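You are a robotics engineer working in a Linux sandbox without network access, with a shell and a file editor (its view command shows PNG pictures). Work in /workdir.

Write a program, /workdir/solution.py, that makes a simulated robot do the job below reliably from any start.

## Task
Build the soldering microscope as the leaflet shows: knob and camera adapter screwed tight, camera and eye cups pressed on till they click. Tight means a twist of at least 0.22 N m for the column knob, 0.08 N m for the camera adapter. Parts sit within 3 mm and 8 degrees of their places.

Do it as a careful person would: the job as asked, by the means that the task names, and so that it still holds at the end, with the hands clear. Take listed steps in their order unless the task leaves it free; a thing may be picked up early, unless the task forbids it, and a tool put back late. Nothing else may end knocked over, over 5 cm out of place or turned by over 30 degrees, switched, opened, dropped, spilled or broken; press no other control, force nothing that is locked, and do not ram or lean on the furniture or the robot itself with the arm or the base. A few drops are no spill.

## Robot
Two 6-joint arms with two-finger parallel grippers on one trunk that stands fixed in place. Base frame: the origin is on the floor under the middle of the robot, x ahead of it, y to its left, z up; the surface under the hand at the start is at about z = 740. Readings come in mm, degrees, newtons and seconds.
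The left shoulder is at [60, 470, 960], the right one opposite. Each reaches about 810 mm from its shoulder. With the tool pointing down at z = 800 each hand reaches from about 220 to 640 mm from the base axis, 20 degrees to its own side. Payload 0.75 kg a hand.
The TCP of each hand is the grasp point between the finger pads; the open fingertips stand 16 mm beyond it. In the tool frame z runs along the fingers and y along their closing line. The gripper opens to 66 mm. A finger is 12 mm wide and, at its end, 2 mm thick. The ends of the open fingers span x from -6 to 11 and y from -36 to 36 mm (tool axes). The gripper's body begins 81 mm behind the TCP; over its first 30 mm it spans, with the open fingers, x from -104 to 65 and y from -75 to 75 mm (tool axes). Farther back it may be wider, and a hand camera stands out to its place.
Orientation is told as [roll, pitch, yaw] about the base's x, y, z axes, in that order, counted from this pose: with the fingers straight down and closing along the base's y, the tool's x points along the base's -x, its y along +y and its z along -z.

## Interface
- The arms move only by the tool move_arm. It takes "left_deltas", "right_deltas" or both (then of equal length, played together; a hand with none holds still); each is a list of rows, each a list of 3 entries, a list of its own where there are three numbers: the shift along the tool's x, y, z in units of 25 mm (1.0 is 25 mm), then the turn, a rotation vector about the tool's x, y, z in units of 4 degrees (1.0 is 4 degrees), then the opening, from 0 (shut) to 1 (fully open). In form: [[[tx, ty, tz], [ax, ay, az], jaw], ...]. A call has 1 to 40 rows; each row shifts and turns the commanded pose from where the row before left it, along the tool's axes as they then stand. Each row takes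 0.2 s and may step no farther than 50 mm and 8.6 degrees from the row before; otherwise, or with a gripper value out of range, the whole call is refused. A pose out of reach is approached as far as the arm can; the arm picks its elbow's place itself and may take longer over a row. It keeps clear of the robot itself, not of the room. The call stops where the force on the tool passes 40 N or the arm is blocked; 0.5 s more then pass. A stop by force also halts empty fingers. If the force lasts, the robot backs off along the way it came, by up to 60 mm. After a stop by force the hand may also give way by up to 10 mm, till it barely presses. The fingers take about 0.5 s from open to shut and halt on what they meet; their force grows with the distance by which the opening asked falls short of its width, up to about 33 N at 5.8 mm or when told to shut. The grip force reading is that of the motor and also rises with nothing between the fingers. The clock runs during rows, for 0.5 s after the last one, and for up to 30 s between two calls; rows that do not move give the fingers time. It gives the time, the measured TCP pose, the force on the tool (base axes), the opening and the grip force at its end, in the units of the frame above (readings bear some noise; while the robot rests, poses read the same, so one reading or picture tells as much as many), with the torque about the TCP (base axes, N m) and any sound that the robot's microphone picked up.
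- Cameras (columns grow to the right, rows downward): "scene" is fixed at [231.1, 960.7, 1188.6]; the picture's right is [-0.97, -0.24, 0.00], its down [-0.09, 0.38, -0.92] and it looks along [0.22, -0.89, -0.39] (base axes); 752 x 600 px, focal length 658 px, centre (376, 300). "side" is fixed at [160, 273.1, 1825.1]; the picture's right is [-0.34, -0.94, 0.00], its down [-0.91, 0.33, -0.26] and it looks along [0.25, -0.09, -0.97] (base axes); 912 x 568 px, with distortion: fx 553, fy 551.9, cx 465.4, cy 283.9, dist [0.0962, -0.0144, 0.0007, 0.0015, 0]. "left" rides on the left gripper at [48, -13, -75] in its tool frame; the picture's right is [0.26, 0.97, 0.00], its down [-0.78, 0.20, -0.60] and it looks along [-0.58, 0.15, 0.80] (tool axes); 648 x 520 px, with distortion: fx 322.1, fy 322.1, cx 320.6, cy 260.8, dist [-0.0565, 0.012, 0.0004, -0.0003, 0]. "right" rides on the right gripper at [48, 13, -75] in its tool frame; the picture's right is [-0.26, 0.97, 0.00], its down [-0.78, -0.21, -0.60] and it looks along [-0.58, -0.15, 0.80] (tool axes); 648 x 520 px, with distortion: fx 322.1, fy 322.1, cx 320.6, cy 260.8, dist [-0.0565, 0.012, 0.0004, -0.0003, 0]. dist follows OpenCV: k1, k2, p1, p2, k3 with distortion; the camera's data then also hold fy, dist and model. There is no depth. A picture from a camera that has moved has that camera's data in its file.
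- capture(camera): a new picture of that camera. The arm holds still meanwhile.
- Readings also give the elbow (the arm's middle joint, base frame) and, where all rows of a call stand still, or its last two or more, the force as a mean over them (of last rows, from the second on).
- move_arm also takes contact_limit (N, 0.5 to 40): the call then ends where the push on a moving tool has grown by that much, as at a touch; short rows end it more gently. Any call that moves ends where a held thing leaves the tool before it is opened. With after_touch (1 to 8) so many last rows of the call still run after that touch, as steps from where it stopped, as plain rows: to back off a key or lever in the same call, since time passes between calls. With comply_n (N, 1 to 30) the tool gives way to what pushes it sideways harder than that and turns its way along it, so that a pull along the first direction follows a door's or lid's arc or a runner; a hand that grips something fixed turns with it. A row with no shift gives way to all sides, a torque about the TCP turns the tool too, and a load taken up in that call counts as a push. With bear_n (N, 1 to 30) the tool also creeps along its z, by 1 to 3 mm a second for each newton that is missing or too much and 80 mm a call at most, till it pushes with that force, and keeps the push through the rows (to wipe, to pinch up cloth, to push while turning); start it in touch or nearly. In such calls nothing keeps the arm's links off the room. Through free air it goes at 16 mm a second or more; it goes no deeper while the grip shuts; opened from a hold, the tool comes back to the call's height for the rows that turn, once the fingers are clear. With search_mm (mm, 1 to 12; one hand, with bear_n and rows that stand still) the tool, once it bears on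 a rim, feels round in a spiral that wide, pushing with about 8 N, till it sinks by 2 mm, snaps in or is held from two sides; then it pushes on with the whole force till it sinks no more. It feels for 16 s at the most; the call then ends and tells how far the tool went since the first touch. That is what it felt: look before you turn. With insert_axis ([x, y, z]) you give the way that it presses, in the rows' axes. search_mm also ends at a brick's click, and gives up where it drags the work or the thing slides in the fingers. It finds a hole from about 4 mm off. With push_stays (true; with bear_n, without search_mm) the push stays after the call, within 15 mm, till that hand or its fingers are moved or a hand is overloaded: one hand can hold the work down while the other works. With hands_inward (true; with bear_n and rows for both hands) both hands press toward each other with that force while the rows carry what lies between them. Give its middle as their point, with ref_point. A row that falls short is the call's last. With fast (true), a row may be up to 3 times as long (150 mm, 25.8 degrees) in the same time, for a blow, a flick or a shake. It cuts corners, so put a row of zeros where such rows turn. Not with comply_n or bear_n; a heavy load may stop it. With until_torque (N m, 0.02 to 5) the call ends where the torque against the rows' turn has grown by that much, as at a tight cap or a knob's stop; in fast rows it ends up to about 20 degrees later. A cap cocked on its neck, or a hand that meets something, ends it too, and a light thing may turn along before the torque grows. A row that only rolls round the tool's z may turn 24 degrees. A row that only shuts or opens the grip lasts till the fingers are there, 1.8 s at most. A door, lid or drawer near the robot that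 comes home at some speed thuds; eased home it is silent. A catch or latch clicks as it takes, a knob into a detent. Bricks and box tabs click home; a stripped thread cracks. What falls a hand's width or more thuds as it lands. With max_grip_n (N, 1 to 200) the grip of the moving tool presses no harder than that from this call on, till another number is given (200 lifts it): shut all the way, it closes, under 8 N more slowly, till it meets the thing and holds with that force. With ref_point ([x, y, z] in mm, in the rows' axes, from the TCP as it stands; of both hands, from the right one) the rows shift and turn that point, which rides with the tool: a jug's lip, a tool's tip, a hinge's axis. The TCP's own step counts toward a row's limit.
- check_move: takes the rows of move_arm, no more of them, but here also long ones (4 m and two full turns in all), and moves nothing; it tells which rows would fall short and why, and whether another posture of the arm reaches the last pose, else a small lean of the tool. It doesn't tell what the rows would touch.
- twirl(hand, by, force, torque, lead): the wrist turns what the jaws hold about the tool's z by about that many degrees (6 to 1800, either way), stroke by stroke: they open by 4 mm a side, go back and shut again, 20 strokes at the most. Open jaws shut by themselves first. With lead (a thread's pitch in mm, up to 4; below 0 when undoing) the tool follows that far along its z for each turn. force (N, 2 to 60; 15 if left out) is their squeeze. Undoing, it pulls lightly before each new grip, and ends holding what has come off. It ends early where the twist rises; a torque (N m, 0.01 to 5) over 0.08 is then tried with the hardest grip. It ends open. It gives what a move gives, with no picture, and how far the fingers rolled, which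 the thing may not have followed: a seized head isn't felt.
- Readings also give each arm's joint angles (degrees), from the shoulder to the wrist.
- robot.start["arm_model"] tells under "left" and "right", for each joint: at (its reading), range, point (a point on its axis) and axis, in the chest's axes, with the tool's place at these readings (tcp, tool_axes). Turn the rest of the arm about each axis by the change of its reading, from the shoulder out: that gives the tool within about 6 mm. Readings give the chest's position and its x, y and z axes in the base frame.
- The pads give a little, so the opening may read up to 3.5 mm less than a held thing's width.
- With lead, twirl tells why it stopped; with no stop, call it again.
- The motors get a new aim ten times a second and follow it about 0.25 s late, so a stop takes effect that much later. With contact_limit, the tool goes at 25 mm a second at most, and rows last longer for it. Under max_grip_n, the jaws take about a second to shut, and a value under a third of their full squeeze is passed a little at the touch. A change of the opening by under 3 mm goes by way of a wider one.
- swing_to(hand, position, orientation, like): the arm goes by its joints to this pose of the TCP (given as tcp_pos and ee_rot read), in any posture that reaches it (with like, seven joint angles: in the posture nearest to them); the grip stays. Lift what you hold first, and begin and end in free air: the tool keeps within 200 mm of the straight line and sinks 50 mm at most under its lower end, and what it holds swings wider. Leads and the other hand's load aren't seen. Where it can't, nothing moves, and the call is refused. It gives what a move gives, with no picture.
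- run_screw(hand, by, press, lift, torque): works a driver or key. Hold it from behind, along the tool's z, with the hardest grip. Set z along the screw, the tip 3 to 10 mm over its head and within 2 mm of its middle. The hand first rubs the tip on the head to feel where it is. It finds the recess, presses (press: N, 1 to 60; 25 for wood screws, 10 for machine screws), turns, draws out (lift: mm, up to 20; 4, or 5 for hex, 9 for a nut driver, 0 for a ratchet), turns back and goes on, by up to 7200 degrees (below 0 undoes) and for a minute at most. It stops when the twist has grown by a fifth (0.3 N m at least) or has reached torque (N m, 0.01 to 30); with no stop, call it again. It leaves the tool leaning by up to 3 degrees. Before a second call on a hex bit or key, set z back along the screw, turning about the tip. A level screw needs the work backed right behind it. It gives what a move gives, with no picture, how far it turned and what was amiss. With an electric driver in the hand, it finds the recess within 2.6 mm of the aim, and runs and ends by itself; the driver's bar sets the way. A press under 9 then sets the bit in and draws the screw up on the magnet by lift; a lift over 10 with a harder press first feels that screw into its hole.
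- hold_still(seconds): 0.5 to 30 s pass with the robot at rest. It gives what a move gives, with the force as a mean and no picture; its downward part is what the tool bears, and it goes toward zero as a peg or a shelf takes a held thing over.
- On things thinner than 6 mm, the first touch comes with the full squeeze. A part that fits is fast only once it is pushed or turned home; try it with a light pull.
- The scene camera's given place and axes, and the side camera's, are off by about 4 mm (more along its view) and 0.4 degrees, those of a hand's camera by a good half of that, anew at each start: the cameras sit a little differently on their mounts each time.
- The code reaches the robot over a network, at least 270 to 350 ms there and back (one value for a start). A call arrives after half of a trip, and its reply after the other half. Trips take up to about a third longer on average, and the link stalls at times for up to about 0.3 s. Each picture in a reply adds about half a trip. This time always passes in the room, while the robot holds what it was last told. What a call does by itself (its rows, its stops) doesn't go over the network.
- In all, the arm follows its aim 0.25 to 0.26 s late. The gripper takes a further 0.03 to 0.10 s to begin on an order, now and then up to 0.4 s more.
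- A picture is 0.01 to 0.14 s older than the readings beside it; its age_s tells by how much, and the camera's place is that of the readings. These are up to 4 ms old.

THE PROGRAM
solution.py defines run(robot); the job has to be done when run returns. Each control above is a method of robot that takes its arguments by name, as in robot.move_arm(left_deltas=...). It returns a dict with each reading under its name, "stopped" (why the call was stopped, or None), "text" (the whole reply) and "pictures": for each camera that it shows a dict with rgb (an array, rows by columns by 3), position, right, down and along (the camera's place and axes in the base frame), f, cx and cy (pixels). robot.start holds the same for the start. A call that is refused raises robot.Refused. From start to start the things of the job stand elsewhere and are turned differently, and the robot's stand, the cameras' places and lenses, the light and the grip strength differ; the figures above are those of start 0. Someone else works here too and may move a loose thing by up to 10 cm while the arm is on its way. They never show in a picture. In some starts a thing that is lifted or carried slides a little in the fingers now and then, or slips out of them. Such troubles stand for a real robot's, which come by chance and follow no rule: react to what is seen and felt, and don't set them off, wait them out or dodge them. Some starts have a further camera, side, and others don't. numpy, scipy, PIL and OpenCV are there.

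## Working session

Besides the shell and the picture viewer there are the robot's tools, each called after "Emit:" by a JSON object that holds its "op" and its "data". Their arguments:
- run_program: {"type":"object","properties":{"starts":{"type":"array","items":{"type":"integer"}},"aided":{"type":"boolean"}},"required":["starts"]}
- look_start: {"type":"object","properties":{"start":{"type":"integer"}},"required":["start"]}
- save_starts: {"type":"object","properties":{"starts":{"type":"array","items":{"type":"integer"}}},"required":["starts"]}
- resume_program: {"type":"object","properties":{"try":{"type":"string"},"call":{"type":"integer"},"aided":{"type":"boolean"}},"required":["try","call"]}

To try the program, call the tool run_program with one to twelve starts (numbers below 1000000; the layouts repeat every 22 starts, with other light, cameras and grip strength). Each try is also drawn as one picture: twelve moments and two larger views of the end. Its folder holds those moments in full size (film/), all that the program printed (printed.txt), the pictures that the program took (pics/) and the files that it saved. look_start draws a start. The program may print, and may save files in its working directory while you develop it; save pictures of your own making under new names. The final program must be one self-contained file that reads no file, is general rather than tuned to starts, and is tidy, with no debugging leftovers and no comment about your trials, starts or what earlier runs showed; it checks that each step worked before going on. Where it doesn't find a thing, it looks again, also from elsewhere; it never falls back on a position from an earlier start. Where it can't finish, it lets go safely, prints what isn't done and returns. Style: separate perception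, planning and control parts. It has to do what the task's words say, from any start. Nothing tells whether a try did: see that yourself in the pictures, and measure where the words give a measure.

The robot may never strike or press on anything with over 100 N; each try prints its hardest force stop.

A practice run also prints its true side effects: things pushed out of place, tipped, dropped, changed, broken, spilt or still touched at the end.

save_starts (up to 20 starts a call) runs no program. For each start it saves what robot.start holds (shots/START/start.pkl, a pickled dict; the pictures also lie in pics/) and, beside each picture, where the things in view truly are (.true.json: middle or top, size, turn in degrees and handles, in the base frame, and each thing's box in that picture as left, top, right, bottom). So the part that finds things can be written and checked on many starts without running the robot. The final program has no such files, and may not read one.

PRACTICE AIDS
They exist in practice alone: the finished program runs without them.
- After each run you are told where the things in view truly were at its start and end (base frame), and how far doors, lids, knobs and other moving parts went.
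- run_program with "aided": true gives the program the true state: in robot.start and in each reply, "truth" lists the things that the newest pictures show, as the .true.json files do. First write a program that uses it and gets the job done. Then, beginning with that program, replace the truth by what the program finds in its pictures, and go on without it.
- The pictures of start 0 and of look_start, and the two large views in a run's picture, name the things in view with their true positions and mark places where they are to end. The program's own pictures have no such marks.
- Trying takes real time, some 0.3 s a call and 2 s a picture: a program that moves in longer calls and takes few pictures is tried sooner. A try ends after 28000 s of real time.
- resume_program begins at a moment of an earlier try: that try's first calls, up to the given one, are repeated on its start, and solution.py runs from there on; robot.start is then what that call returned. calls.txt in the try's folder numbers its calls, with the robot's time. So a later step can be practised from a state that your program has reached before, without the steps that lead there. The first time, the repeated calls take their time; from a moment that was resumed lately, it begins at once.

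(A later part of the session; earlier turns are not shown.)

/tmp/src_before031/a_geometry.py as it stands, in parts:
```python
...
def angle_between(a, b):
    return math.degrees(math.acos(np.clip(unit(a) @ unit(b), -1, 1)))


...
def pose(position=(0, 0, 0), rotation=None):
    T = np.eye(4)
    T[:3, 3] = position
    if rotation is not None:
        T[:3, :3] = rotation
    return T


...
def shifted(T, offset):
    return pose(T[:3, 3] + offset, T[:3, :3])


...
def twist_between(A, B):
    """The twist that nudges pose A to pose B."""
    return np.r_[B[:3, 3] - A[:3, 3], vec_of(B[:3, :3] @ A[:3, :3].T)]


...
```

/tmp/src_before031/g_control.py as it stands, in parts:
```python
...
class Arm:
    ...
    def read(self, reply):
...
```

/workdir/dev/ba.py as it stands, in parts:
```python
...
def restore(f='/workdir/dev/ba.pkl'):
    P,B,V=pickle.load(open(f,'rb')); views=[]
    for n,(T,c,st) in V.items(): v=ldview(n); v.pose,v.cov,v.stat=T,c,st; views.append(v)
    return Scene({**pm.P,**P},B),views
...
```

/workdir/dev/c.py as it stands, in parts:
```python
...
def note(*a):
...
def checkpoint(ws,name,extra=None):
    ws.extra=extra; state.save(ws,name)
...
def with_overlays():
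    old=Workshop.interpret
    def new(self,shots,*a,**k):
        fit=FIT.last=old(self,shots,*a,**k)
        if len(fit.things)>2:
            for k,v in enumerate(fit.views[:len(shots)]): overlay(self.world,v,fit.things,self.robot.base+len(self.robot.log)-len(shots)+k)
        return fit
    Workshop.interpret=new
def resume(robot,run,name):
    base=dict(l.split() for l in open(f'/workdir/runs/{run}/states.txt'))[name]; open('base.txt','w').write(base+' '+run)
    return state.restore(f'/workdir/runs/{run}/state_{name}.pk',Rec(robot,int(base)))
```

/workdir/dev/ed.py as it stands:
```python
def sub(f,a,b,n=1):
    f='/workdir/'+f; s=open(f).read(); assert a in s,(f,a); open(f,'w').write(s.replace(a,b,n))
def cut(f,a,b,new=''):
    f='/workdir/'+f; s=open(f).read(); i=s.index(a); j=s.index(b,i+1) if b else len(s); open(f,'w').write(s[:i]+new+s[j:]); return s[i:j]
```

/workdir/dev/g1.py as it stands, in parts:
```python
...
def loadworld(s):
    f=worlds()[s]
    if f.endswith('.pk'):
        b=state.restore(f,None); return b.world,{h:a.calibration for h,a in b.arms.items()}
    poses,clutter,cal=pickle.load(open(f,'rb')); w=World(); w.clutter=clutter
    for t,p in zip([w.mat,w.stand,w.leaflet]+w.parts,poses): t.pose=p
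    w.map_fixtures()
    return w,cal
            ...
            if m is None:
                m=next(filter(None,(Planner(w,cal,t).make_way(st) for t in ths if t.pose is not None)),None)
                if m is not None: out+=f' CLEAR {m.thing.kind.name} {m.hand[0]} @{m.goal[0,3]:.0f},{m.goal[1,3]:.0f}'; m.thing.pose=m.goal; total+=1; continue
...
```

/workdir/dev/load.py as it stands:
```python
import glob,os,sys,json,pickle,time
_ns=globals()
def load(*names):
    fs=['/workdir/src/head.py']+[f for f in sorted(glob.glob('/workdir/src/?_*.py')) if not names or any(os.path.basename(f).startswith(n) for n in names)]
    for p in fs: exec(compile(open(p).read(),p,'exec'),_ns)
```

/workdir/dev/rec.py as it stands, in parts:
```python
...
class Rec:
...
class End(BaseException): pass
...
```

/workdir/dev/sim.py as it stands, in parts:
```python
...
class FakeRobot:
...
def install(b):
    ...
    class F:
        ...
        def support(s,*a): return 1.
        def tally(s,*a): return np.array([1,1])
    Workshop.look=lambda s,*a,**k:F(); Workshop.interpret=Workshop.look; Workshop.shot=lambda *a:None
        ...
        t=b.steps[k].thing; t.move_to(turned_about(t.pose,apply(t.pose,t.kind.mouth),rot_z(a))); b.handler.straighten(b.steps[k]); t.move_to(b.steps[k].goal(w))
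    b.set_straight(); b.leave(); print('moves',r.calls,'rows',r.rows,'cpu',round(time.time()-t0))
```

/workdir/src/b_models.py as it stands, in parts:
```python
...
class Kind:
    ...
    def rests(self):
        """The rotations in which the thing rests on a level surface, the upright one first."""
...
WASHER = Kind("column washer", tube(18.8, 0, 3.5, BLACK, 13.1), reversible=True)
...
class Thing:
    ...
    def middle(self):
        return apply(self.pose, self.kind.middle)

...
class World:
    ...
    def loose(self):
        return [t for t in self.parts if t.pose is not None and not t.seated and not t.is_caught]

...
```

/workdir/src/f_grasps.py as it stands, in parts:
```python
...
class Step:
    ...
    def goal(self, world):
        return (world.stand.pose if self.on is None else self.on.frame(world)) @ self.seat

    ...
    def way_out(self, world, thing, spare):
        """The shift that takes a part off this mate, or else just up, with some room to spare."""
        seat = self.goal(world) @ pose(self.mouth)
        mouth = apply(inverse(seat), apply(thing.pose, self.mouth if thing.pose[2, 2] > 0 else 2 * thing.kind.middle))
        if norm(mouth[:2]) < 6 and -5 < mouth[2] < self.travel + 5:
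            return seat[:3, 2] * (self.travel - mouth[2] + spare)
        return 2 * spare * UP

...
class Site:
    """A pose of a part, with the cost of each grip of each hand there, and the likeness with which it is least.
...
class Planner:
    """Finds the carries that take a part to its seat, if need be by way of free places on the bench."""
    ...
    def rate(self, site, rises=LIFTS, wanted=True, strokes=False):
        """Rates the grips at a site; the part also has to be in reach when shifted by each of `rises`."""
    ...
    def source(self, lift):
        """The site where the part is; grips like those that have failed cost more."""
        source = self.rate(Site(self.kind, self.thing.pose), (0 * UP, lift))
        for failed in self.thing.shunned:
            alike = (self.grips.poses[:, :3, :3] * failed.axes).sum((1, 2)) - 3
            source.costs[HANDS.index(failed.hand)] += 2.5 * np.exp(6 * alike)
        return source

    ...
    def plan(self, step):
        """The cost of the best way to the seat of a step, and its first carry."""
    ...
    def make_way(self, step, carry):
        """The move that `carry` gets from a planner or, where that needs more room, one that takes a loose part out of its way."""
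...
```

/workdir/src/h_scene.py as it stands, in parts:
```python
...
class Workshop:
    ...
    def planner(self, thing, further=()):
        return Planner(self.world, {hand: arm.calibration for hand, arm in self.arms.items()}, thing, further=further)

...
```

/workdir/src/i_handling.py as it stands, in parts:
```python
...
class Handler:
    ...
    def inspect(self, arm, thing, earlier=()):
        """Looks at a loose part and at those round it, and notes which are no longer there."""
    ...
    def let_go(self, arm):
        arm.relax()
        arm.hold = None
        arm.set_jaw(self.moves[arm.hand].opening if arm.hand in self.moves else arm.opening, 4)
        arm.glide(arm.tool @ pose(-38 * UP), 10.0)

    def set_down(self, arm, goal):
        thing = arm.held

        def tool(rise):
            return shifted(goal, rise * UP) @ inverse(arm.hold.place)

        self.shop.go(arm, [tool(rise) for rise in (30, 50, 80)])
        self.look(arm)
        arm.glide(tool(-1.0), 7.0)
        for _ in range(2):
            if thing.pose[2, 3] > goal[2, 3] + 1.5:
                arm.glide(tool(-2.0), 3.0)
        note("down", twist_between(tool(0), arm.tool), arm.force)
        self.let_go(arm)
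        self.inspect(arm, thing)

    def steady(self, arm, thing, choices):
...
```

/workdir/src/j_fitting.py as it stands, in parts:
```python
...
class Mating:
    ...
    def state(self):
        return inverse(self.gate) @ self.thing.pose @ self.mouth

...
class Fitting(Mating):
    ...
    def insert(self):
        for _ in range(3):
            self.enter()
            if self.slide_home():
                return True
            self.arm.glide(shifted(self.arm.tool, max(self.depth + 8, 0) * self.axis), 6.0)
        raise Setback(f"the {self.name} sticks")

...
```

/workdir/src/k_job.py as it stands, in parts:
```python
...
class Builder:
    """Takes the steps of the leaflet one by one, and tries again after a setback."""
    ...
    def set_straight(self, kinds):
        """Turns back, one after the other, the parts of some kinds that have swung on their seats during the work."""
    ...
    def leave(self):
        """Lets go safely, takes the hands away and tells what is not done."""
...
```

```bash
cd /workdir; cat src/d_detect.py
```

```text
# ======================================================================================
# Perception: finding the mat and the parts
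# ======================================================================================


def is_green(colours):
    r, g, b = np.moveaxis(colours, -1, 0)
    return (g > 1.35 * r) & (g > 1.03 * b) & (g < 1.7 * b) & (g > 45)


def table_grid(spacing, z):
    """Points over the part of the table that the arms can reach: (x, y, 3)."""
    x, y = np.meshgrid(np.arange(190, 900, spacing), np.arange(-880, 760, spacing), indexing="ij")
    return np.stack([x, y, np.full(x.shape, z)], -1).astype(float)


def find_mat(views):
    """Pose of the mat, and so of the stand on it, from the green in some views; None if there is too little."""
    spacing = 5.0
    grid = table_grid(spacing, TABLE_Z + MAT_TOP)
    votes = np.zeros(grid.shape[:2], np.float32)
    for view in views:
        uv = view.project(grid)
        colours = sample(view.image, uv)
        votes += view.inside(uv) * np.where(is_green(colours), 1.0, -1.0 * (colours.sum(-1) > 300))
    axis = np.arange(-450, 451, spacing)
    around = np.stack(np.meshgrid(axis, axis, indexing="ij"), -1)
    best = (40000 / spacing ** 2, None)
    for yaw in np.arange(-40, 40.1, 2):
        x, y = np.moveaxis(around @ rot_z(yaw)[:2, :2], -1, 0)
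        shape = (x > MAT_X[0]) & (x < MAT_X[1]) & (np.abs(y) < MAT_Y) & ~((x > -87) & (x < 131) & (np.abs(y) < 84))
        score = cv2.filter2D(votes, -1, shape.astype(np.float32), borderType=cv2.BORDER_CONSTANT)
        if score.max() > best[0]:
            best = (score.max(), pose(grid.reshape(-1, 3)[score.argmax()] - MAT_TOP * UP, rot_z(yaw)))
    return best[1]


GROUND, DARK, PALE, BLUISH, YELLOWISH, REDDISH, PURPLISH, ODD = PAINTS = range(8)
PAINT_OF = {GREEN: GROUND, WOOD: GROUND, BROWN: GROUND, BLACK: DARK, GLASS: DARK, NAVY: DARK, WHITE: PALE,
            BLUE: BLUISH, YELLOW: YELLOWISH, BRASS: YELLOWISH, RED: REDDISH}
# Mean and deviation of the logarithms of brightness, of red over green and of red over blue.
SHADES = ((GROUND, (4.76, -0.59, -0.44), (0.24, 0.06, 0.05)), (GROUND, (5.10, 0.03, 0.11), (0.22, 0.03, 0.022)),
          (DARK, (3.98, -0.03, -0.09), (0.25, 0.06, 0.06)), (DARK, (3.40, -0.28, -0.20), (0.40, 0.22, 0.18)),
          (PALE, (5.48, 0.00, 0.00), (0.15, 0.03, 0.025)), (PALE, (4.90, -0.08, -0.04), (0.28, 0.08, 0.06)),
          (BLUISH, (4.40, -0.65, -1.20), (0.45, 0.16, 0.20)), (YELLOWISH, (4.30, 0.00, 0.85), (0.50, 0.25, 0.25)),
          (YELLOWISH, (4.60, 0.27, 1.50), (0.45, 0.14, 0.35)), (REDDISH, (4.40, 0.85, 0.95), (0.40, 0.22, 0.22)),
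          (PURPLISH, (4.20, 0.35, -0.40), (0.45, 0.15, 0.15)), (ODD, (4.40, -0.20, -0.10), (1.20, 1.50, 1.50)))


def paint_shares(colours):
    """The probability of each paint (first axis) for each colour."""
    r, g, b = (np.log(channel + 8, dtype=np.float32) for channel in np.moveaxis(colours, -1, 0))
    features, shares = ((r + g + b) / 3, r - g, r - b), np.zeros((len(PAINTS),) + r.shape, np.float32)
    for paint, means, deviations in SHADES:
        distance = sum(((feature - mean) / deviation) ** 2 for feature, mean, deviation in zip(features, means, deviations))
        shares[paint] += np.exp(-0.5 * np.minimum(distance, 60)) / math.prod(deviations)
    return shares / shares.sum(0)


def paints_hit(solid, piece, normal):
    """The paint that rays met on a solid; that of mirrors is odd."""
    on_top = np.einsum("ni,ni->n", normal, solid.frames[piece, :3, 2]) > 0.9
    tops, sides = (np.array([PAINT_OF.get(tuple(colour), ODD) for colour in colours]) for colours in (solid.tops, solid.sides))
    return np.where(on_top, tops[piece], sides[piece])


class Evidence:
    """What each place of a view says for or against a yet unknown thing of each paint being there.

    Votes lie on a pinhole grid of half the picture's resolution; what is known to be there, on one of a quarter.
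    A mirror looks pale or dark, and dim where it lies on something white.
    """

    def __init__(self, view, world, without=()):
        self.view, self.focal, self.half = view, view.focal[0] / 2, (view.size * 0.135).astype(int) * 2
        x, y = np.meshgrid(*(np.arange(-half, half) + 0.5 for half in self.half))
        rays = np.stack([x, y, np.full(x.shape, self.focal)], -1) @ view.pose[:3, :3].T
        uv = view.project(view.eye + rays)
        colours = sample(cv2.GaussianBlur(view.image, (3, 3), 0.7), uv)
        self.rays = unit(rays[::2, ::2] + rays[1::2, 1::2]).astype(np.float32)
        blocked = np.isfinite(view.blocked_depth(self.rays.reshape(-1, 3))).reshape(self.rays.shape[:2])
        blocked = cv2.dilate((blocked | ~view.inside(uv[::2, ::2], 1)).astype(np.uint8), np.ones((3, 3)))
        self.depth = np.where(blocked, 0, np.inf).astype(np.float32)
        x, y, _ = np.moveaxis(apply(inverse(world.mat.pose), view.eye + self.rays * (
            (TABLE_Z - view.eye[2]) / np.minimum(self.rays[..., 2:], -1e-3))), -1, 0)
        on_bench = (x > BENCH_X[0]) & (x < BENCH_X[1]) & (np.abs(y) < BENCH_Y) & (self.depth > 0)
        self.known = np.repeat(~on_bench[None], len(PAINTS), 0)
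        self.known[GROUND], self.known[ODD], self.shares = True, False, None
        for thing in world.things():
            if thing is not world.mat and thing not in without:
                self.explain(thing.solid, thing is world.leaflet)
        for solid in world.clutter:
            self.explain(solid)
        bare = on_bench & np.isinf(self.depth)
        expected = np.where((ground_height(x, y) > 0)[bare, None], GREEN, WOOD)
        gain = np.median(colours[::2, ::2][bare] / expected, 0) if bare.sum() > 300 else view.gain
        self.shares = (paint_shares(colours / gain) * 100).astype(np.uint8)
        grey = colours.mean(-1).astype(np.float32)
        self.is_dim = (grey < 0.8 * cv2.morphologyEx(grey, cv2.MORPH_CLOSE, np.ones((21, 21)))) & ~is_green(colours / gain)
        self.votes = np.zeros((len(PAINTS), 2 * self.half[1] + 1, 2 * self.half[0]), np.int8)
        self.count_votes(0, len(self.depth))

    def count_votes(self, first, last):
        known = self.known[:, first:last].repeat(2, 1).repeat(2, 2)
        shares = self.shares[:, 2 * first:2 * last].astype(np.float32)
        against = shares * (known * np.float32(0.9) + np.float32(0.35))
        votes = shares * ~known - (against.sum(0) - against)
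        on_white = self.is_dim[2 * first:2 * last] & known[PALE] & ~known[DARK] & ~known[BLUISH]
        votes[ODD] = np.where(on_white, 80, np.maximum(votes[PALE], 0.45 * votes[DARK]))
        self.votes[:, 2 * first:2 * last] = votes

    def explain(self, solid, patterned=False):
        """Takes in that a solid is there: it hides what lies behind it, and its paints say nothing new."""
        centre = solid.frames[:, :3, 3].mean(0)
        radius = (np.linalg.norm(solid.frames[:, :3, 3] - centre, axis=1) + solid.reach).max()
        towards = (centre - self.view.eye).astype(np.float32)
        near = self.rays @ towards > math.sqrt(max(towards @ towards - radius ** 2, 0))
        if not near.any():
            return
        depth, piece, normal = solid.cast(self.view.eye, self.rays[near].astype(float))
        self.depth[near] = np.minimum(self.depth[near], depth * (self.rays[near] @ self.view.pose[:3, 2]))
        paints, shown = paints_hit(solid, piece, normal), np.zeros(near.shape, np.uint8)
        for paint in PAINTS[DARK:ODD]:
            shown[near] = (patterned | (paints == ODD) | (paints == paint)) & (piece >= 0)
            self.known[paint] |= cv2.dilate(shown, np.ones((3, 3))) > 0
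        if self.shares is not None:
            rows = np.nonzero(near.any(1))[0]
            self.count_votes(max(rows[0] - 1, 0), min(rows[-1] + 2, len(near)))

    def cells(self, x, y, z):
        """Cells of the votes for points in the camera's frame; hidden points get a cell without votes, -1."""
        scale = np.float32(self.focal) / np.maximum(z, 1)
        column, row = (np.clip(p * scale + np.float32(half), 0, 2 * half - 1).astype(np.int32) for p, half in zip((x, y), self.half))
        shown = (z < self.depth.take((row >> 1) * int(self.half[0]) + (column >> 1))) & (z > 20)
        return (row * int(2 * self.half[0]) + column + 1) * shown - 1

    def cells_at(self, points):
        T = inverse(self.view.pose).astype(np.float32)
        return self.cells(*(T[:3, :3] @ points.reshape(-1, 3).T.astype(np.float32) + T[:3, 3:])).reshape(points.shape[:-1])

    def weight(self, points):
        """How much the view counts at some places: it goes with the pixels that a thing there covers."""
        return np.minimum((self.focal * 2 / np.linalg.norm(points - self.view.eye, axis=-1)) ** 2, 2.0)


class Looks:
    """How a kind at rest looks from above: for each direction, visible points, their paints and the area they fill.

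    Mirrors that face the ground look like it, and are left out.
    """

    def __init__(self, kind, rest, count=90):
        self.kind, self.rest, self.is_upright = kind, rest, rest[2, 2] > 0.99
        self.turns_matter = not (kind.is_round and abs(rest[2, 2]) > 0.99)
        self.directions = np.array([rot_z(137.5 * k) @ [math.sqrt(1 - z * z), 0, z] for k, z in enumerate(np.linspace(0.99, 0.2, 40))])
        centred = pose(-rest @ kind.middle, rest)
        solid, skin = kind.solid.placed(centred), apply(centred, kind.skin)
        cloud, points, paints, areas = np.c_[np.arange(600) / 600, np.arange(600) * 0.618034 % 1], [], [], []
        for direction in self.directions:
            axes, eye = swing(UP, direction)[:, :2], direction * 8 * kind.radius
            low, size = (skin @ axes).min(0), np.ptp(skin @ axes, axis=0)
            rays = unit((low + cloud * size) @ axes.T - eye)
            depth, piece, normal = solid.cast(eye, rays)
            paint, reflected = paints_hit(solid, piece, normal), 2 * (normal @ direction) * normal[:, 2] - direction[2]
            hits = np.nonzero((piece >= 0) & ((paint != ODD) | (reflected > -0.1)))[0]
            chosen = hits[np.linspace(0, len(hits) - 1, count).astype(int)]
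            points.append((eye + rays[chosen] * depth[chosen, None]).T)
            paints.append(paint[chosen])
            areas.append(size.prod() * len(hits) / len(cloud))
        self.points, self.paints, self.areas = np.array(points, np.float32), np.array(paints), np.array(areas)
        self.feet = skin[np.argsort(skin[:, 2])[:len(skin) // 2:math.ceil(len(skin) / 500)]]

    def facing(self, directions):
        return (directions @ self.directions.T).argmax(-1)


@functools.cache
def looks_of(kind):
    return [Looks(kind, rest) for rest in kind.rests]


class Guess:
    """A kind in one of its rests at a place on the bench; a state is x, y, yaw and the tilt off the mat's edge."""

    def __init__(self, looks, state, score=0.0, lift=0.0):
        self.looks, self.kind, self.state, self.score, self.lift = looks, looks.kind, np.array(state, float), score, lift
        self.refined, self.age, self.share = False, -1, 0.0
        self.fitted, self.support, self.is_rivalled = None, 1.0, False

    @property
    def worth(self):
        return self.score * min(max(self.support - 0.3, 0.0) / 0.6, 1.0) * (1.0 if self.looks.is_upright else 0.9)

    def rivals(self):
        """Guesses that the same thing lies at the same place in another rest."""
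        rivals = [Guess(looks, self.state + (0, 0, turn, 0), self.score, self.lift) for looks in looks_of(self.kind)
                  if looks is not self.looks for turn in range(0, 180 if looks.turns_matter else 1, 30)]
        for guess in (self, *rivals):
            guess.is_rivalled = True
        return rivals

    def placements(self, states):
        """Middles and axes, in the mat's frame, of the thing set down in some states."""
        x, y = self.state[:2]
        beyond = (MAT_X[0] - x, x - MAT_X[1], -MAT_Y - y, y - MAT_Y)
        edge = ((0, -1, 0), (0, 1, 0), (1, 0, 0), (-1, 0, 0))[int(np.argmax(beyond))]
        upright = turns_about(UP, states[:, 2])
        feet = self.looks.feet @ upright.transpose(0, 2, 1)
        astride = np.ptp(ground_height(feet[..., 0] * 1.1 + states[:, :1], feet[..., 1] * 1.1 + states[:, 1:2]), axis=1) > 0
        axes = turns_about(edge, np.clip(states[:, 3], 0, 32) * astride * (max(beyond) > -0.4 * self.kind.radius)) @ upright
        feet = self.looks.feet @ axes.transpose(0, 2, 1)
        floor = ground_height(feet[..., 0] * 0.97 + states[:, :1], feet[..., 1] * 0.97 + states[:, 1:2])
        return np.c_[states[:, :2], (floor - feet[..., 2]).max(1) + self.lift], axes

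    def pose_in(self, mat):
        middles, axes = self.placements(self.state[None])
        return mat @ pose(middles[0], axes[0] @ self.looks.rest) @ pose(-self.kind.middle)

    def rate(self, states, evidence, mat):
        """The area that the thing explains in each state, summed over the views, and the most that it could."""
        looks, (middles, axes) = self.looks, self.placements(states)
        middles, axes = apply(mat, middles), mat[:3, :3] @ axes
        total, most = np.zeros(len(states)), np.zeros(len(states))
        for sight in evidence:
            T, facing = inverse(sight.view.pose), looks.facing(np.einsum("ni,nij->nj", sight.view.eye - middles, axes))
            points = (T[:3, :3] @ axes).astype(np.float32) @ looks.points[facing] + apply(T, middles)[..., None].astype(np.float32)
            cells = sight.cells(*points.transpose(1, 0, 2))
            weight = looks.areas[facing] * sight.weight(middles.mean(0))
            total += weight * sight.votes.take(cells + looks.paints[facing] * sight.votes[0].size).sum(1) / cells.shape[1] / 100
            most += weight * (cells >= 0).mean(1)
        return total, most

    def refine(self, evidence, mat, wander, first, rounds=7):
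        """Searches round the state, at first among `first` states spread by `wander`."""
        random = np.random.default_rng(1)
        wander = np.array(wander, float) * [1, 1, self.looks.turns_matter, 1]
        states = np.r_[self.state[None], self.state + random.uniform(-1, 1, (first, 4)) * wander]
        states[1::3, 2] += 180 * (wander[2] > 0 and self.kind is not LEAFLET)
        steps = np.minimum(wander * 0.6, [25, 25, 12, 7])
        for round_ in range(rounds):
            scores, most = self.rate(states, evidence, mat)
            order = np.argsort(-scores)
            best = states[order[:max(2, 10 - 2 * round_)]]
            states = np.r_[best, best[np.arange(48) % len(best)] + random.normal(size=(48, 4)) * steps * 0.72 ** round_]
        self.state, self.score, self.share, self.refined = best[0], scores[order[0]], scores[order[0]] / (most[order[0]] + 1), True


class Finder:
    """Finds things on the bench in a set of views: the guess that explains most is taken first."""

    CELL, LEVELS, LEAST_SHARE = 5.0, 17, 0.15

    def __init__(self, views, world, without=()):
        self.world, self.mat = world, world.mat.pose
        self.evidence = [Evidence(view, world, without) for view in views]
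        self.xs, self.ys = np.arange(BENCH_X[0] - 70, 420, self.CELL), np.arange(-BENCH_Y - 70, BENCH_Y + 70, self.CELL)

    def near(self, place, radius):
        """The views that show something round a place of the bench from close enough."""
        ring = apply(self.mat, np.array([(*place, ground_height(*place) + 15)]) + radius * corners((-1, 0, 1), (-1, 0, 1), (0,)))
        shown = [(sight.weight(ring[4]), sight) for sight in self.evidence if (sight.cells_at(ring) >= 0).any()]
        shown.sort(key=lambda entry: -entry[0])
        return [sight for weight, sight in shown[:12] if weight > 0.15 * shown[0][0]]

    def best_views(self, thing, count):
        points = apply(thing.pose, thing.kind.skin[::7])
        sights = sorted(self.evidence, key=lambda sight: -(sight.cells_at(points) >= 0).mean() ** 2 * sight.weight(thing.middle))
        return [sight.view for sight in sights[:count]]

    def volume(self, levels, columns=None):
        """Summed votes, in tenths, for each paint in the cells over the bench: (x, y, level, paint)."""
        x, y = np.meshgrid(self.xs, self.ys, indexing="ij")
        columns = np.ones(x.shape, bool) if columns is None else columns
        floor = np.stack([x, y, ground_height(x, y)], -1)[columns]
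        points = apply(self.mat, floor[:, None] + np.outer(np.arange(levels) + 0.5, UP * self.CELL)).astype(np.float32)
        summed = np.zeros(points.shape[:2] + (len(PAINTS),), np.float32)
        for sight in self.evidence:
            weight = sight.weight(points[:, 0]).astype(np.float32) / 100
            shown = np.nonzero((sight.cells_at(points[:, [0, -1]]) >= 0).any(1) & (weight > 0.002))[0]
            votes = sight.votes.reshape(len(PAINTS), -1).T.copy()
            summed[shown] += votes.take(sight.cells_at(points[shown]), 0) * weight[shown, None, None]
        votes = np.full(x.shape + summed.shape[1:], -15, np.int8)
        votes[columns] = np.clip(summed * 10, -15, 127)
        return votes

    def accept(self, solid, patterned=False):
        for sight in self.evidence:
            sight.explain(solid, patterned)

    def find_leaflet(self):
        guess, fits = Guess(Looks(LEAFLET, np.eye(3), 300), (380, 0, 0, 0)), []
        for wander in ((130, 420, 45, 0), (40, 40, 30, 0)):
            guess.refine(self.evidence, self.mat, wander, 120, 5)
        if guess.share > self.LEAST_SHARE:
            for change in ((0, 0, 0, 0), (-15, 0, 8, 0), (-15, 0, -8, 0)):
                leaflet = Thing(LEAFLET, Guess(guess.looks, guess.state + change).pose_in(self.mat), spread((12, 12, 0), (0, 0, 4)))
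                fit = Fit(self.best_views(leaflet, 8), [leaflet], self.world).run(rough=False)
                fits.append((fit.support(leaflet), len(fits), leaflet.pose))
            self.world.leaflet.pose = max(fits)[2]
            self.accept(self.world.leaflet.solid, True)

    def find_cloths(self):
        """Wide yellow or purple patches become clutter."""
        votes = self.volume(3)[:, :, 2]
        for paint in (YELLOWISH, PURPLISH):
            patches = cv2.morphologyEx((votes[..., paint] > 0).astype(np.uint8), cv2.MORPH_CLOSE, np.ones((3, 3)))
            count, labels, stats, _ = cv2.connectedComponentsWithStats(cv2.morphologyEx(patches, cv2.MORPH_OPEN, np.ones((3, 3))))
            for label in range(1, count):
                if stats[label, cv2.CC_STAT_AREA] * self.CELL ** 2 > 5000:
                    rows, columns = np.nonzero(labels == label)
                    strips = [(self.xs[rows[rows // 3 == k]], self.ys[columns[rows // 3 == k]]) for k in np.unique(rows // 3)]
                    boxes = [box((x.min() - 3, x.max() + 3), (y.min() - 3, y.max() + 3), (0, 20), YELLOW) for x, y in strips]
                    self.world.clutter.append(Solid.of(sum(boxes, [])).placed(self.mat))
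                    self.accept(self.world.clutter[-1])

    def first_guesses(self, kinds):
        """Places where each kind, in each of its rests, roughly agrees with the votes over the bench."""
        x, y = np.meshgrid(self.xs, self.ys, indexing="ij")
        filled = (self.volume(3)[..., [*PAINTS[DARK:PURPLISH], ODD]].max((2, 3)) > 0).astype(np.uint8)
        votes = self.volume(self.LEVELS, cv2.dilate(filled, np.ones((7, 7))) > 0)
        seeds = (cv2.dilate(filled, np.ones((7, 7))) > 0) & (x > BENCH_X[0]) & (x < 350) & (np.abs(y) < BENCH_Y)
        strides = np.array(votes.strides) // votes.itemsize
        origins, guesses = np.argwhere(seeds) @ strides[:2], []
        for looks in itertools.chain(*map(looks_of, kinds)):
            facing = looks.facing(np.array([(0, 0, 1), (0.6, 0, 0.8), (-0.3, 0.52, 0.8), (-0.3, -0.52, 0.8)]))
            points, paints = np.hstack(looks.points[facing, :, ::6]).T, looks.paints[facing, ::6].ravel()
            for lift in (0.0, WASHER_PROPS)[:1 + (looks.kind is WASHER)]:
                scores, yaws, by_yaw = np.full(x.shape, -1e9, np.float32), np.zeros(x.shape), []
                for yaw in range(0, 360 if looks.turns_matter else 1, 15):
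                    cells = np.rint((points @ rot_z(yaw).T + (lift - looks.feet[0, 2]) * UP) / self.CELL - UP / 2).astype(int)
                    cells[:, 2] = np.clip(cells[:, 2], 0, self.LEVELS - 1)
                    found = votes.take((cells @ strides[:3] + paints)[:, None] + origins, mode="clip")
                    by_yaw.append(found.sum(0, dtype=np.int16) / (10 * len(found)))
                scores[seeds], yaws[seeds] = np.max(by_yaw, 0), 15 * np.argmax(by_yaw, 0)
                peaks = (scores > 0.0) & (scores >= cv2.dilate(scores, np.ones((7, 7))))
                guesses += [Guess(looks, (x[i, j], y[i, j], yaws[i, j], 0), (1.5 * scores[i, j] + 0.5) * looks.areas[facing].mean(), lift)
                            for i, j in np.argwhere(peaks)]
        return guesses

    def rate(self, guess, age):
        sights, guess.age = self.near(guess.state[:2], 0.6 * guess.kind.radius), age
        if guess.refined:
            guess.refine(sights, self.mat, (0, 0, 0, 0), 0, 1)
        else:
            guess.refine(sights, self.mat, (7, 7, 15, 25), 70)

    def fit(self, guess):
        """Fits a guess to the edges in the views that show it best."""
        thing = Thing(guess.kind, guess.pose_in(self.mat), spread((2, 2, 0.7), (3, 3, 5)))
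        if is_level(thing, self.mat):
            thing.cov = spread((2, 2, 0.4), (0.5, 0.5, 5))
        found, expected = Fit(self.best_views(thing, 4), [thing], self.world).run(rough=False).tally([thing])
        has_room = Solid.union(self.world.solids()).distance(apply(thing.pose, thing.kind.skin)).min() > -5
        guess.fitted, guess.support = thing.pose, has_room * found / max(expected, 120)

    def find(self, things, least_support=0.5):
        """Gives a pose to as many of the things as can be found; returns for each of those its guess."""
        missing, found = list(things), {}
        guesses = self.first_guesses(dict.fromkeys(thing.kind for thing in things))
        while guesses and missing:
            best = max(guesses, key=lambda guess: guess.worth)
            if best.age < len(found):
                self.rate(best, len(found))
            elif best.fitted is None:
                self.fit(best)
            elif not best.is_rivalled and (best.support < 0.8 or not best.looks.is_upright):
                guesses += best.rivals()
            else:
                thing = next(thing for thing in missing if thing.kind is best.kind)
                thing.pose, found[thing] = best.fitted, best
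                missing.remove(thing)
                self.accept(thing.solid)
                kinds, covered = {thing.kind for thing in missing}, apply(inverse(self.mat) @ thing.pose, thing.kind.skin)
                guesses = [g for g in guesses if g.kind in kinds and norm(g.state[:2] - best.state[:2]) > 12
                           and np.abs(covered[:, :2] - g.state[:2]).sum(1).min() > 7]
            if best in guesses and (best.share < self.LEAST_SHARE or best.support < least_support):
                guesses.remove(best)
        return found
```

```bash
cd /workdir; cat > dev/drv.py <<'EOF'
from c import *
import traceback
with_overlays()
START=int(os.getcwd().split('_start')[1]) if '_start' in os.getcwd() else -1
def limit(minutes):
    old=Rec.__getattr__
    def ga(s,n):
        if n in('move_arm','capture') and time.time()-s.t0>60*minutes: raise End()
        return old(s,n)
    Rec.__getattr__=ga
def guarded(b,job):
    try:
        try: job()
        except b.troubles as e: note('GAVE UP',e)
        checkpoint(b,'alldone'); note('FINISHED'); b.leave()
    except End: note('TIME UP')
    except Exception: note('CRASH',traceback.format_exc())
def chain_(robot):
    b=Builder(Rec(robot)); guarded(b,b.build)
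def resume_(robot,run,name,which,after=()):
    b=resume(robot,run,name)
    for t in b.world.parts: t.shunned=[]
    def job():
        for i in which:
            if b.steps[i].kind is KNOB: b.set_straight((RING_LIGHT,FOCUS_ARM))
            b.do(b.steps[i]); checkpoint(b,f'{i}done'); note('DONE',i,b.steps[i].kind.name)
        if after: b.set_straight(after)
    guarded(b,job)
EOF
python - <<'EOF'
import re
s=open('dev/sim.py').read()
s=s.replace("return np.array([1,1])","return np.array([100,100])").replace("b.set_straight(); b.leave()","b.set_straight((RING_LIGHT,FOCUS_ARM)); b.set_straight((HEAD,)); b.leave()")
open('dev/sim.py','w').write(s)
s=open('dev/g1.py').read()
s=s.replace("m=next(filter(None,(Planner(w,cal,t).make_way(st) for t in ths if t.pose is not None)),None)","m=next(filter(None,(Planner(w,cal,t).make_way(st,cr) for cr in (lambda p:p.plan(st)[1],Planner.fetch) for t in ths if t.pose is not None)),None)")
s=s.replace("b=state.restore(f,None); return","b=state.restore(f,None)\n        for t in b.world.parts: t.shunned=[]\n        return")
open('dev/g1.py','w').write(s)
EOF
cd dev; (timeout 560 python g1.py -odd > /tmp/g_odd.txt 2>&1 &) ; timeout 560 python g1.py -even > /tmp/g_even.txt 2>&1; sleep 5; cat /tmp/g_even.txt /tmp/g_odd.txt
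```

```text
== 0 [504.  40. 740.] 
  column knob     2.4s  [6.1 l 50>50 w40]
  prism head      4.5s  [7.2 r 58>58 w30]
  camera adapter  1.5s  [5.1 r 50>50 w31]
  carries 20 time 22 MB 186
== 2 [503. -58. 740.] 
  stage plate     0.6s  [5.1 l 50>50 w56]
  spot lamp       4.4s  CLEAR ring light l @416,149 [7.3 l 41>40 w26 @361,-2 z1.0] [0.5 l 40>40 w26]
  focus arm       0.9s  [8.9 l 3>3 w37 @428,136 z1.0] [5.0 r 57>57 w37]
  carries 23 time 13 MB 211
== 4 [498. -60. 740.] 
  guard lens      0.6s  [4.6 r 50>50 w56]
  focus arm       1.3s  [14.2 l 2>3 w37 @471,134 z1.0] [10.3 r 67>67 w37]
  carries 24 time 20 MB 211
== 6 [ 502. -112.  740.] 
  carries 23 time 11 MB 211
== 8 [ 453. -211.  740.] ['eyepiece']
  eyepiece        0.0s  NONE []
  carries 21 time 10 MB 211
== 10 [500.  39. 740.] 
  ring light      1.2s  [4.8 l 49>50 w40]
  zoom body       1.2s  [6.1 r 69>80 w58]
  carries 24 time 14 MB 211
== 12 [403. -12. 740.] 
  ring light      1.8s  [5.0 l 40>40 w27]
  carries 19 time 8 MB 211
== 14 [503.  42. 740.] 
  prism head      1.4s  [4.6 r 58>58 w30]
  carries 24 time 14 MB 211
== 16 [551.  39. 740.] 
  spot lamp       7.4s  [16.0 l 34>36 w26 @454,192 z-0.1] [4.7 l 45>50 w26 @410,0 z1.0] [0.5 l 30>30 w26]
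  ring light      1.3s  [10.5 l 40>40 w18]
  column washer   1.1s  [10.7 r 1>0 w37 @415,-86 z1.0] [5.0 l 50>50 w37]
  column knob     3.6s  [9.6 r 30>30 w40 @432,-42 z1.0] [6.2 l 60>60 w40]
  carries 28 time 44 MB 226
== 18 [ 455. -113.  740.] 
  carries 22 time 14 MB 226
== 20 [505.  37. 740.] 
  stage clip      7.1s  [16.1 l 30>26 w16 @359,178 z0.1] [7.2 l 36>50 w16 @497,573 z1.0] [0.9 l 30>30 w16]
  camera adapter  0.6s  [7.6 r 50>50 w31]
  carries 23 time 22 MB 226
== 1 [502.  40. 740.] 
  prism head      4.5s  [6.5 r 35>35 w30]
  camera adapter  1.7s  [4.7 r 50>50 w31]
  carries 23 time 33 MB 200
== 3 [ 552. -115.  740.] 
  ring light      3.6s  [14.8 l 40>40 w18 @428,55 z1.0] [6.1 r 50>50 w40]
  carries 23 time 21 MB 220
== 5 [504.  35. 740.] 
  carries 24 time 13 MB 220
== 7 [450.  41. 740.] 
  prism head      1.6s  [5.4 r 42>42 w30]
  carries 21 time 15 MB 220
== 9 [454. -11. 740.] 
  carries 19 time 10 MB 224
== 11 [ 451. -109.  740.] 
  zoom body       2.0s  [9.1 r 36>110 w58]
  carries 24 time 22 MB 227
== 13 [ 454. -109.  740.] 
  carries 22 time 8 MB 227
== 15 [503.  39. 740.] 
  prism head      1.8s  [5.4 r 51>51 w30]
  camera adapter  1.1s  [5.0 r 49>50 w31]
  carries 21 time 11 MB 227
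== 17 [499. -65. 740.] 
  ring light      3.3s  [12.3 l 50>50 w18]
  focus arm       1.5s  [13.5 l 3>3 w37 @464,129 z1.0] [9.6 r 67>67 w37]
  carries 21 time 15 MB 230
== 19 [ 447. -117.  740.] 
  carries 24 time 15 MB 230
== 21 [ 551. -113.  740.] 
  stage plate     4.7s  CLEAR stage clip r @542,-394 [6.0 l 39>40 w56 @477,37 z1.0] [2.2 r 40>40 w56]
  ring light      3.3s  [13.3 l 30>30 w18 @440,50 z1.0] [5.6 r 40>40 w27]
  focus arm       0.6s  [10.2 l 47>47 w37 @474,28 z1.0] [5.0 r 57>57 w37]
  column knob     1.4s  [5.7 r 56>50 w40]
  zoom body       1.2s  [7.5 r 50>50 w58]
  camera adapter  0.5s  [9.8 r 50>50 w31]
  carries 25 time 24 MB 235
```

```bash
cd /workdir/dev; timeout 280 python g1.py 11 -v; grep -n -i -E "lamp|SETBACK|GAVE|searched|surveyed" ../runs/030_start11/notes.txt | head -40; (timeout 280 python sim.py 0 12 > /tmp/sim.txt 2>&1); cat /tmp/sim.txt
```

```text
== 11 [ 451. -109.  740.] 
  stage plate     0.9s  [5.3 l 10>10 w56 @366,28 z1.0] [1.6 r 10>10 w56]
  stage clip      5.0s  [0.7 r 40>40 w16]
  stage clip      0.1s  [3.9 l 30>30 w16]
  spot lamp       2.7s  [0.4 r 40>40 w26]
  spot lamp       3.0s  CLEAR spot lamp r @309,-31 [2.9 l 25>70 w18]
  ring light      4.4s  [11.5 l 20>20 w18 @371,75 z1.0] [3.7 r 50>50 w40]
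  guard lens      0.5s  [0.8 r 10>10 w56]
  spacer sleeve   0.4s  [0.4 r 40>40 w36]
  focus arm       0.8s  [6.6 l 11>3 w37 @385,33 z1.0] [2.8 r 37>37 w37]
  column washer   0.2s  [1.3 r 40>40 w37]
  column knob     0.6s  [1.1 r 32>40 w40]
  zoom body       2.2s  [9.1 r 36>110 w58]
  prism head      2.9s  [1.0 r 10>10 w58]
  camera adapter  6.7s  [7.3 r 9>10 w31 @529,-446 z0.0] [2.0 r 40>50 w31]
  camera          0.5s  [0.4 r 30>30 w44]
  eyepiece        0.8s  [0.3 r 10>31 w30]
  eyepiece        0.3s  [0.3 l 50>49 w30]
  eye cup         0.6s  [0.5 r 40>48 w34]
  eye cup         0.3s  [0.5 r 0>30 w34]
  carries 24 time 33 MB 208
26:106 inspect T( -2  1 -0)[87/113 bg 416/445] eye cup [59 61] eyepiece [0 0] spot lamp [0 0]
56:165 == spot lamp right True 25.6 40.0
74:199 DONE 3 spot lamp
76:202 inspect [176/226 bg 353/444] spot lamp [ 94 119] zoom body [ 77 114] prism head [0 0]
83:216 SETBACK the spot lamp seems to lie where no hand can take it
84:224 searched []
85:224 SETBACK the spot lamp seems to lie where no hand can take it
86:232 searched []
87:232 == spot lamp right False 25.6 23.1
92:240 SETBACK the spot lamp slipped from the fingers
93:250 searched []
94:250 SETBACK the spot lamp seems to lie where no hand can take it
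95:250 GAVE UP the spot lamp could not be fitted
96:258 searched []
98:261 inspect T( -2  2 -0)[225/260 bg 31/42] eyepiece [11 22] spot lamp [0 0] focus arm [0 0]
161:375 inspect T( -2 -0 -1)[242/260 bg 34/37] eyepiece [0 0] spot lamp [0 0] eye cup [0 0]
168:390 inspect T( -2  2 -0)[200/260 bg 318/391] eyepiece [115 126] eye cup [0 0] spot lamp [0 0]
170:393 inspect T( -2  1 -0)[216/260 bg 535/581] eyepiece [57 68] eye cup [0 0] spot lamp [17 21]
240:533 inspect T(  0  3 -0)[141/196 bg 26/40] prism head [0 0] camera adapter [0 0] spot lamp [26 40]
281:608 SETBACK the camera adapter slipped from the fingers
282:618 searched []
344:740 inspect T( -2  1  0)[147/171 bg 365/388] eye cup [47 50] eye cup [0 0] spot lamp [11 13]
359:770 inspect T( -2  2  1)[145/164 bg 462/490] spot lamp [69 80] eye cup [46 47] eye cup [0 0]
375:800 inspect [117/130 bg 46/46] eye cup [0 0] spot lamp [0 0]
391:831 inspect [111/131 bg 354/382] spot lamp [0 0]
== 0
   SETBACK the column washer seems to lie where no hand can take it
Trying again: the column washer seems to lie where no hand can take it.
Traceback (most recent call last):
  File "/workdir/dev/sim.py", line 38, in <module>
    try: b.do(st)
         ~~~~^^^^
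  File "/workdir/src/k_job.py", line 91, in do
    self.find_strays(step, attempt)
    ~~~~~~~~~~~~~~~~^^^^^^^^^^^^^^^
  File "/workdir/src/k_job.py", line 79, in find_strays
    self.shop.search(point, attempt)
    ~~~~~~~~~~~~~~~~^^^^^^^^^^^^^^^^
  File "/workdir/src/h_scene.py", line 204, in search
    nearest = sorted(views, key=lambda view: norm(view.eye - thing.middle))[:4]
              ~~~~~~^^^^^^^^^^^^^^^^^^^^^^^^^^^^^^^^^^^^^^^^^^^^^^^^^^^^^^^
  File "/workdir/src/h_scene.py", line 204, in <lambda>
    nearest = sorted(views, key=lambda view: norm(view.eye - thing.middle))[:4]
                                                  ^^^^^^^^
AttributeError: 'NoneType' object has no attribute 'eye'
```

```bash
cd /workdir/dev; timeout 280 python g1.py 0 -v; grep -n "washer" ../runs/030_start0/notes.txt | head; cat > /tmp/dbg.py <<'EOF'
import sys; sys.argv=['x']; sys.path.insert(0,'/workdir/dev')
from sim import *
r=FakeRobot(); b=Builder(r); w,cal=g1.loadworld(0); b.world=b.shop.world=b.handler.world=w; b.ATTEMPTS=1
for h in HANDS: b.arms[h].calibration=cal[h]
install(b)
for st in b.steps[:9]:
    b.do(st); print(st.kind.name, twist_between(st.goal(w),st.thing.pose))
st=b.steps[9]; t=[t for t in w.parts if t.kind is WASHER][0]
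p=b.shop.planner(t); lift=st.way_out(w,t,25.); src=p.source(lift); print(src.costs.min(1), t.pose[:3,3])
seat=st.goal(w); tg=Site(WASHER,seat,leeway=st.drop*seat[:3,2]); p.rate(tg,(0*UP,(st.travel+25)*seat[:3,2])); print(tg.costs.min(1))
EOF
timeout 280 python /tmp/dbg.py
```

```text
== 0 [504.  40. 740.] 
  stage plate     0.4s  [1.7 l 31>30 w56]
  stage clip      3.2s  [1.3 l 43>50 w16]
  stage clip      0.2s  [0.9 l 38>40 w16]
  spot lamp       4.3s  [0.5 r 20>20 w26]
  spot lamp       0.2s  [0.5 l 10>10 w26]
  ring light      1.1s  [4.0 l 50>50 w40]
  guard lens      0.6s  [0.9 r 40>40 w56]
  spacer sleeve   0.5s  [2.1 r 60>60 w36]
  focus arm       0.4s  [2.9 l 51>57 w37]
  column washer   1.0s  [9.0 r 0>0 w37 @377,-43 z1.0] [3.3 l 50>50 w37]
  column knob     2.2s  [6.1 l 50>50 w40]
  zoom body       0.6s  [2.0 r 70>70 w58]
  prism head      4.7s  [7.2 r 58>58 w30]
  camera adapter  1.5s  [5.1 r 50>50 w31]
  camera          1.0s  [0.5 r 43>60 w44]
  eyepiece        1.2s  [0.3 r 40>67 w30]
  eyepiece        0.5s  [0.3 l 10>31 w30]
  eye cup         1.0s  [0.5 r 30>60 w34]
  eye cup         0.4s  [0.7 r 40>69 w34]
  carries 20 time 25 MB 186
150:333 inspect T(  1  1 -0)[128/130 bg 460/529] camera [60 64] prism head [169 215] column washer [0 0]
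184:393 == column washer right True 37.4 60.0
200:424 DONE 9 column washer
stage plate [   0.    0.    0.    0.   -0. -180.]
stage clip [0. 0. 0. 0. 0. 0.]
stage clip [0. 0. 0. 0. 0. 0.]
spot lamp [0. 0. 0. 0. 0. 0.]
spot lamp [0. 0. 0. 0. 0. 0.]
ring light [0. 0. 0. 0. 0. 0.]
guard lens [  0.     0.     0.     0.    -0.   -49.04]
spacer sleeve [  0.     0.     0.     0.    -0.   -51.27]
focus arm [0. 0. 0. 0. 0. 0.]
[inf 0.5] [ 372.41 -221.28  756.05]
[0.46 1.14]
```

```bash
cd /workdir/dev; cat >> /tmp/dbg.py <<'EOF'
print(p.plan(st))
g=p.grips
for name,S in (('src',src),('tg',tg)):
  for h in (0,1):
    print(name,h,sorted({(round(angle_between(g.poses[i][:3,2],-UP)),round(float(S.costs[h,i]),1)) for i in np.nonzero(np.isfinite(S.costs[h]))[0]})[:40])
stops=p.stops(WASHER.rests[:1]); print(len(stops)); 
for s in stops: print(s.pose[:3,3].round(), s.costs.min(1), [sorted({round(angle_between(g.poses[i][:3,2],-UP)) for i in np.nonzero(np.isfinite(s.costs[h]))[0]}) for h in (0,1)])
print([(x.kind.name,x.middle.round()) for x in w.loose()])
EOF
timeout 280 python /tmp/dbg.py | tail -n +10
```

```text
[inf 0.5] [ 372.41 -221.28  756.05]
[0.46 1.14]
(np.float64(9.024716320029697), <load.Move object at 0x7fd40b8b0aa0>)
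src 0 []
src 1 [(0, 0.5), (10, 0.5), (10, 0.6), (20, 0.6), (20, 0.8), (30, 0.6), (30, 0.8), (40, 0.6), (40, 1.0), (50, 1.0), (50, 1.4), (50, 2.5)]
tg 0 [(40, 2.1), (40, 2.6), (50, 0.8), (50, 1.0), (50, 2.2), (60, 0.5), (60, 0.7), (60, 1.0), (60, 1.9), (70, 0.5), (70, 1.0), (70, 1.9), (80, 1.3), (80, 1.8), (80, 2.1)]
tg 1 [(60, 1.3), (60, 1.6), (60, 1.9), (60, 2.7), (70, 1.1), (70, 1.3), (70, 1.5), (70, 2.2), (80, 1.7), (80, 2.3), (80, 3.7), (80, 4.6)]
13
[366.   7. 749.] [2.22 2.27] [[0, 10, 20, 30, 40, 50], [0, 10, 20, 30, 40, 50]]
[366.  55. 749.] [2.22 2.45] [[0, 10, 20, 30, 40, 50], [10, 20, 30, 40, 50]]
[374. -41. 749.] [2.43 2.22] [[10, 20, 30, 40, 50], [0, 10, 20, 30, 40, 50]]
[366. -89. 749.] [2.53 2.22] [[20, 30, 40, 50], [0, 10, 20, 30, 40, 50]]
[414. -82. 749.] [2.5  2.22] [[20, 30, 40], [0, 10, 20, 30, 40, 50]]
[366. 191. 749.] [2.22  inf] [[0, 10, 20, 30, 40, 50], []]
[ 494. -106.  749.] [ inf 2.27] [[], [0, 10, 20, 30, 40, 50]]
[527. 414. 749.] [2.22  inf] [[0, 10, 20, 30, 40, 50], []]
[454. 214. 749.] [2.22  inf] [[0, 10, 20, 30, 40, 50], []]
[519. 366. 749.] [2.22  inf] [[0, 10, 20, 30, 40, 50], []]
[ 461. -226.  749.] [ inf 2.22] [[], [0, 10, 20, 30, 40, 50]]
[ 493. -290.  749.] [ inf 2.22] [[], [0, 10, 20, 30, 40, 50]]
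[ 525. -514.  740.] [ inf 2.22] [[], [0, 10, 20, 30, 40, 50]]
[('column washer', array([ 372., -221.,  758.])), ('column knob', array([ 412., -140.,  761.])), ('zoom body', array([ 693., -143.,  779.])), ('prism head', array([ 643., -252.,  781.])), ('camera adapter', array([574., -96., 768.])), ('camera', array([ 453., -374.,  760.])), ('eyepiece', array([361., 114., 774.])), ('eyepiece', array([318., -49., 765.])), ('eye cup', array([ 314., -203.,  747.])), ('eye cup', array([ 315., -131.,  747.]))]
```

```bash
cd /workdir/dev; grep -n "def loosen" -A22 ../src/b_models.py ../src/c_vision.py; cat > /tmp/dbg2.py <<'EOF'
import sys; sys.argv=['x']; sys.path.insert(0,'/workdir/dev')
from c import *
import glob
for f in sorted(glob.glob('/workdir/runs/030_*/state_8done.pk')):
    b=state.restore(f,None); w=b.world
    for t in w.parts: t.shunned=[]
    st=b.steps[9]; t=[t for t in w.parts if t.kind is WASHER][0]
    out=[]
    old=L._ns['room_of']
    for backs in ((),(28,),(28,56)):
        L._ns['room_of']=lambda f,t,o,b=():old(f,t,o,backs)
        c,m=b.shop.planner(t).plan(st); out.append(f"{c:.1f} {m and (m.hand,m.is_final,round(angle_between((m.goal@m.grip)[:3,2],-UP)))}")
    L._ns['room_of']=old
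    print(f.split('/')[-2],t.middle.round(),out)
EOF
timeout 500 python /tmp/dbg2.py
```

```text
../src/b_models.py:306:    def loosen(self, thing, shift=2.0):
../src/b_models.py-307-        """Lets a loose thing's pose be fitted anew, as far as what it rests on allows."""
../src/b_models.py-308-        level = is_level(thing, self.mat.pose)
../src/b_models.py-309-        thing.cov = spread((shift, shift, 0.3), (0.3, 0.3, 1.5 * shift)) if level else spread((shift, shift, 0.7 * shift), 1.5 * shift)
../src/b_models.py-310-
../src/b_models.py-311-    def steady(self, shaken):
../src/b_models.py-312-        """Lets the stand and the seated parts be fitted anew; after a touch they may have slid or turned."""
../src/b_models.py-313-        self.stand.cov = spread((1, 1, 0), (0, 0, 0.5)) if shaken else None
../src/b_models.py-314-        for thing in self.seated():
../src/b_models.py-315-            thing.allow(spread(0.3, (0.2, 0.2, 2.0 if shaken else 0.4)))
../src/b_models.py-316-
../src/b_models.py-317-    def map_fixtures(self):
../src/b_models.py-318-        fixtures = self.obstacles([self.stand, *self.parts])
../src/b_models.py-319-        self.fixtures = Field((130, -860, TABLE_Z - 8), (850, 760, TABLE_Z + 540), 4.0).plus(fixtures)
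../src/b_models.py-320-
../src/b_models.py-321-    def field(self, without=(), further=()):
../src/b_models.py-322-        solids = [t.solid for t in [self.stand, *self.parts] if t.pose is not None and t not in without]
../src/b_models.py-323-        return self.fixtures.plus(Solid.union(solids + list(further)))
030_start0 [ 372. -221.  758.] ["4.7 ('right', True, 60)", "4.7 ('right', True, 60)", "9.0 ('right', False, 0)"]
030_start1 [ 372. -224.  758.] ["3.1 ('right', True, 60)", "3.1 ('right', True, 60)", "3.4 ('right', True, 60)"]
030_start11 [ 321. -370.  758.] ["1.3 ('right', True, 40)", "1.3 ('right', True, 40)", "1.3 ('right', True, 40)"]
030_start12 [ 272. -274.  757.] ["1.4 ('right', True, 40)", "1.4 ('right', True, 40)", "1.4 ('right', True, 40)"]
030_start13 [ 323. -371.  758.] ["1.3 ('right', True, 40)", "1.3 ('right', True, 40)", "1.3 ('right', True, 40)"]
030_start16 [ 420. -222.  758.] ["10.7 ('right', False, 0)", "10.7 ('right', False, 0)", "10.7 ('right', False, 0)"]
030_start2 [ 372. -320.  758.] ["2.1 ('right', True, 50)", "2.1 ('right', True, 50)", "2.1 ('right', True, 50)"]
030_start20 [ 375. -225.  758.] ["9.0 ('right', False, 0)", "9.0 ('right', False, 0)", "9.0 ('right', False, 0)"]
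030_start21 [ 420. -376.  758.] ["2.0 ('right', True, 50)", "2.0 ('right', True, 50)", "2.0 ('right', True, 50)"]
030_start3 [ 420. -376.  758.] ["2.3 ('right', True, 50)", "2.3 ('right', True, 50)", "2.3 ('right', True, 50)"]
030_start8 [ 322. -472.  758.] ["1.2 ('right', True, 20)", "1.2 ('right', True, 20)", "1.2 ('right', True, 20)"]
030_start9 [ 323. -273.  758.] ["2.2 ('right', True, 40)", "2.2 ('right', True, 40)", "2.2 ('right', True, 40)"]
```

```bash
cd /workdir; python - <<'EOF'
import sys; sys.path.insert(0,'dev')
from ed import *
sub('src/i_handling.py','''        self.let_go(arm)
        self.inspect(arm, thing)''','''        self.let_go(arm)
        thing.pose = shifted(goal, (thing.pose - goal)[:3, 3] * [1, 1, 0])
        self.inspect(arm, thing)''')
EOF
cd dev; (timeout 500 python sim.py 0 11 16 -v > /tmp/sim1.txt 2>&1 &); timeout 500 python sim.py 12 21 17 3 > /tmp/sim2.txt 2>&1; sleep 20; grep -v "== [a-z]" /tmp/sim1.txt; cat /tmp/sim2.txt
```

```text
== 0
   range 5 -65 0.0
   steady 58.0
   range 10 -55 0.0
The microscope is built.
moves 449 rows 6511 cpu 70
== 11
   range 15 -90 0.0
   steady 58.0
   range 15 -90 0.0
The microscope is built.
moves 497 rows 7748 cpu 80
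== 16
   range 0 -55 0.0
   steady 58.0
   range 25 -60 0.0
The microscope is built.
moves 541 rows 7826 cpu 120
== 12
The microscope is built.
moves 437 rows 7047 cpu 66
== 21
The microscope is built.
moves 508 rows 7272 cpu 80
== 17
The microscope is built.
moves 464 rows 7346 cpu 77
== 3
The microscope is built.
moves 486 rows 7206 cpu 86
```

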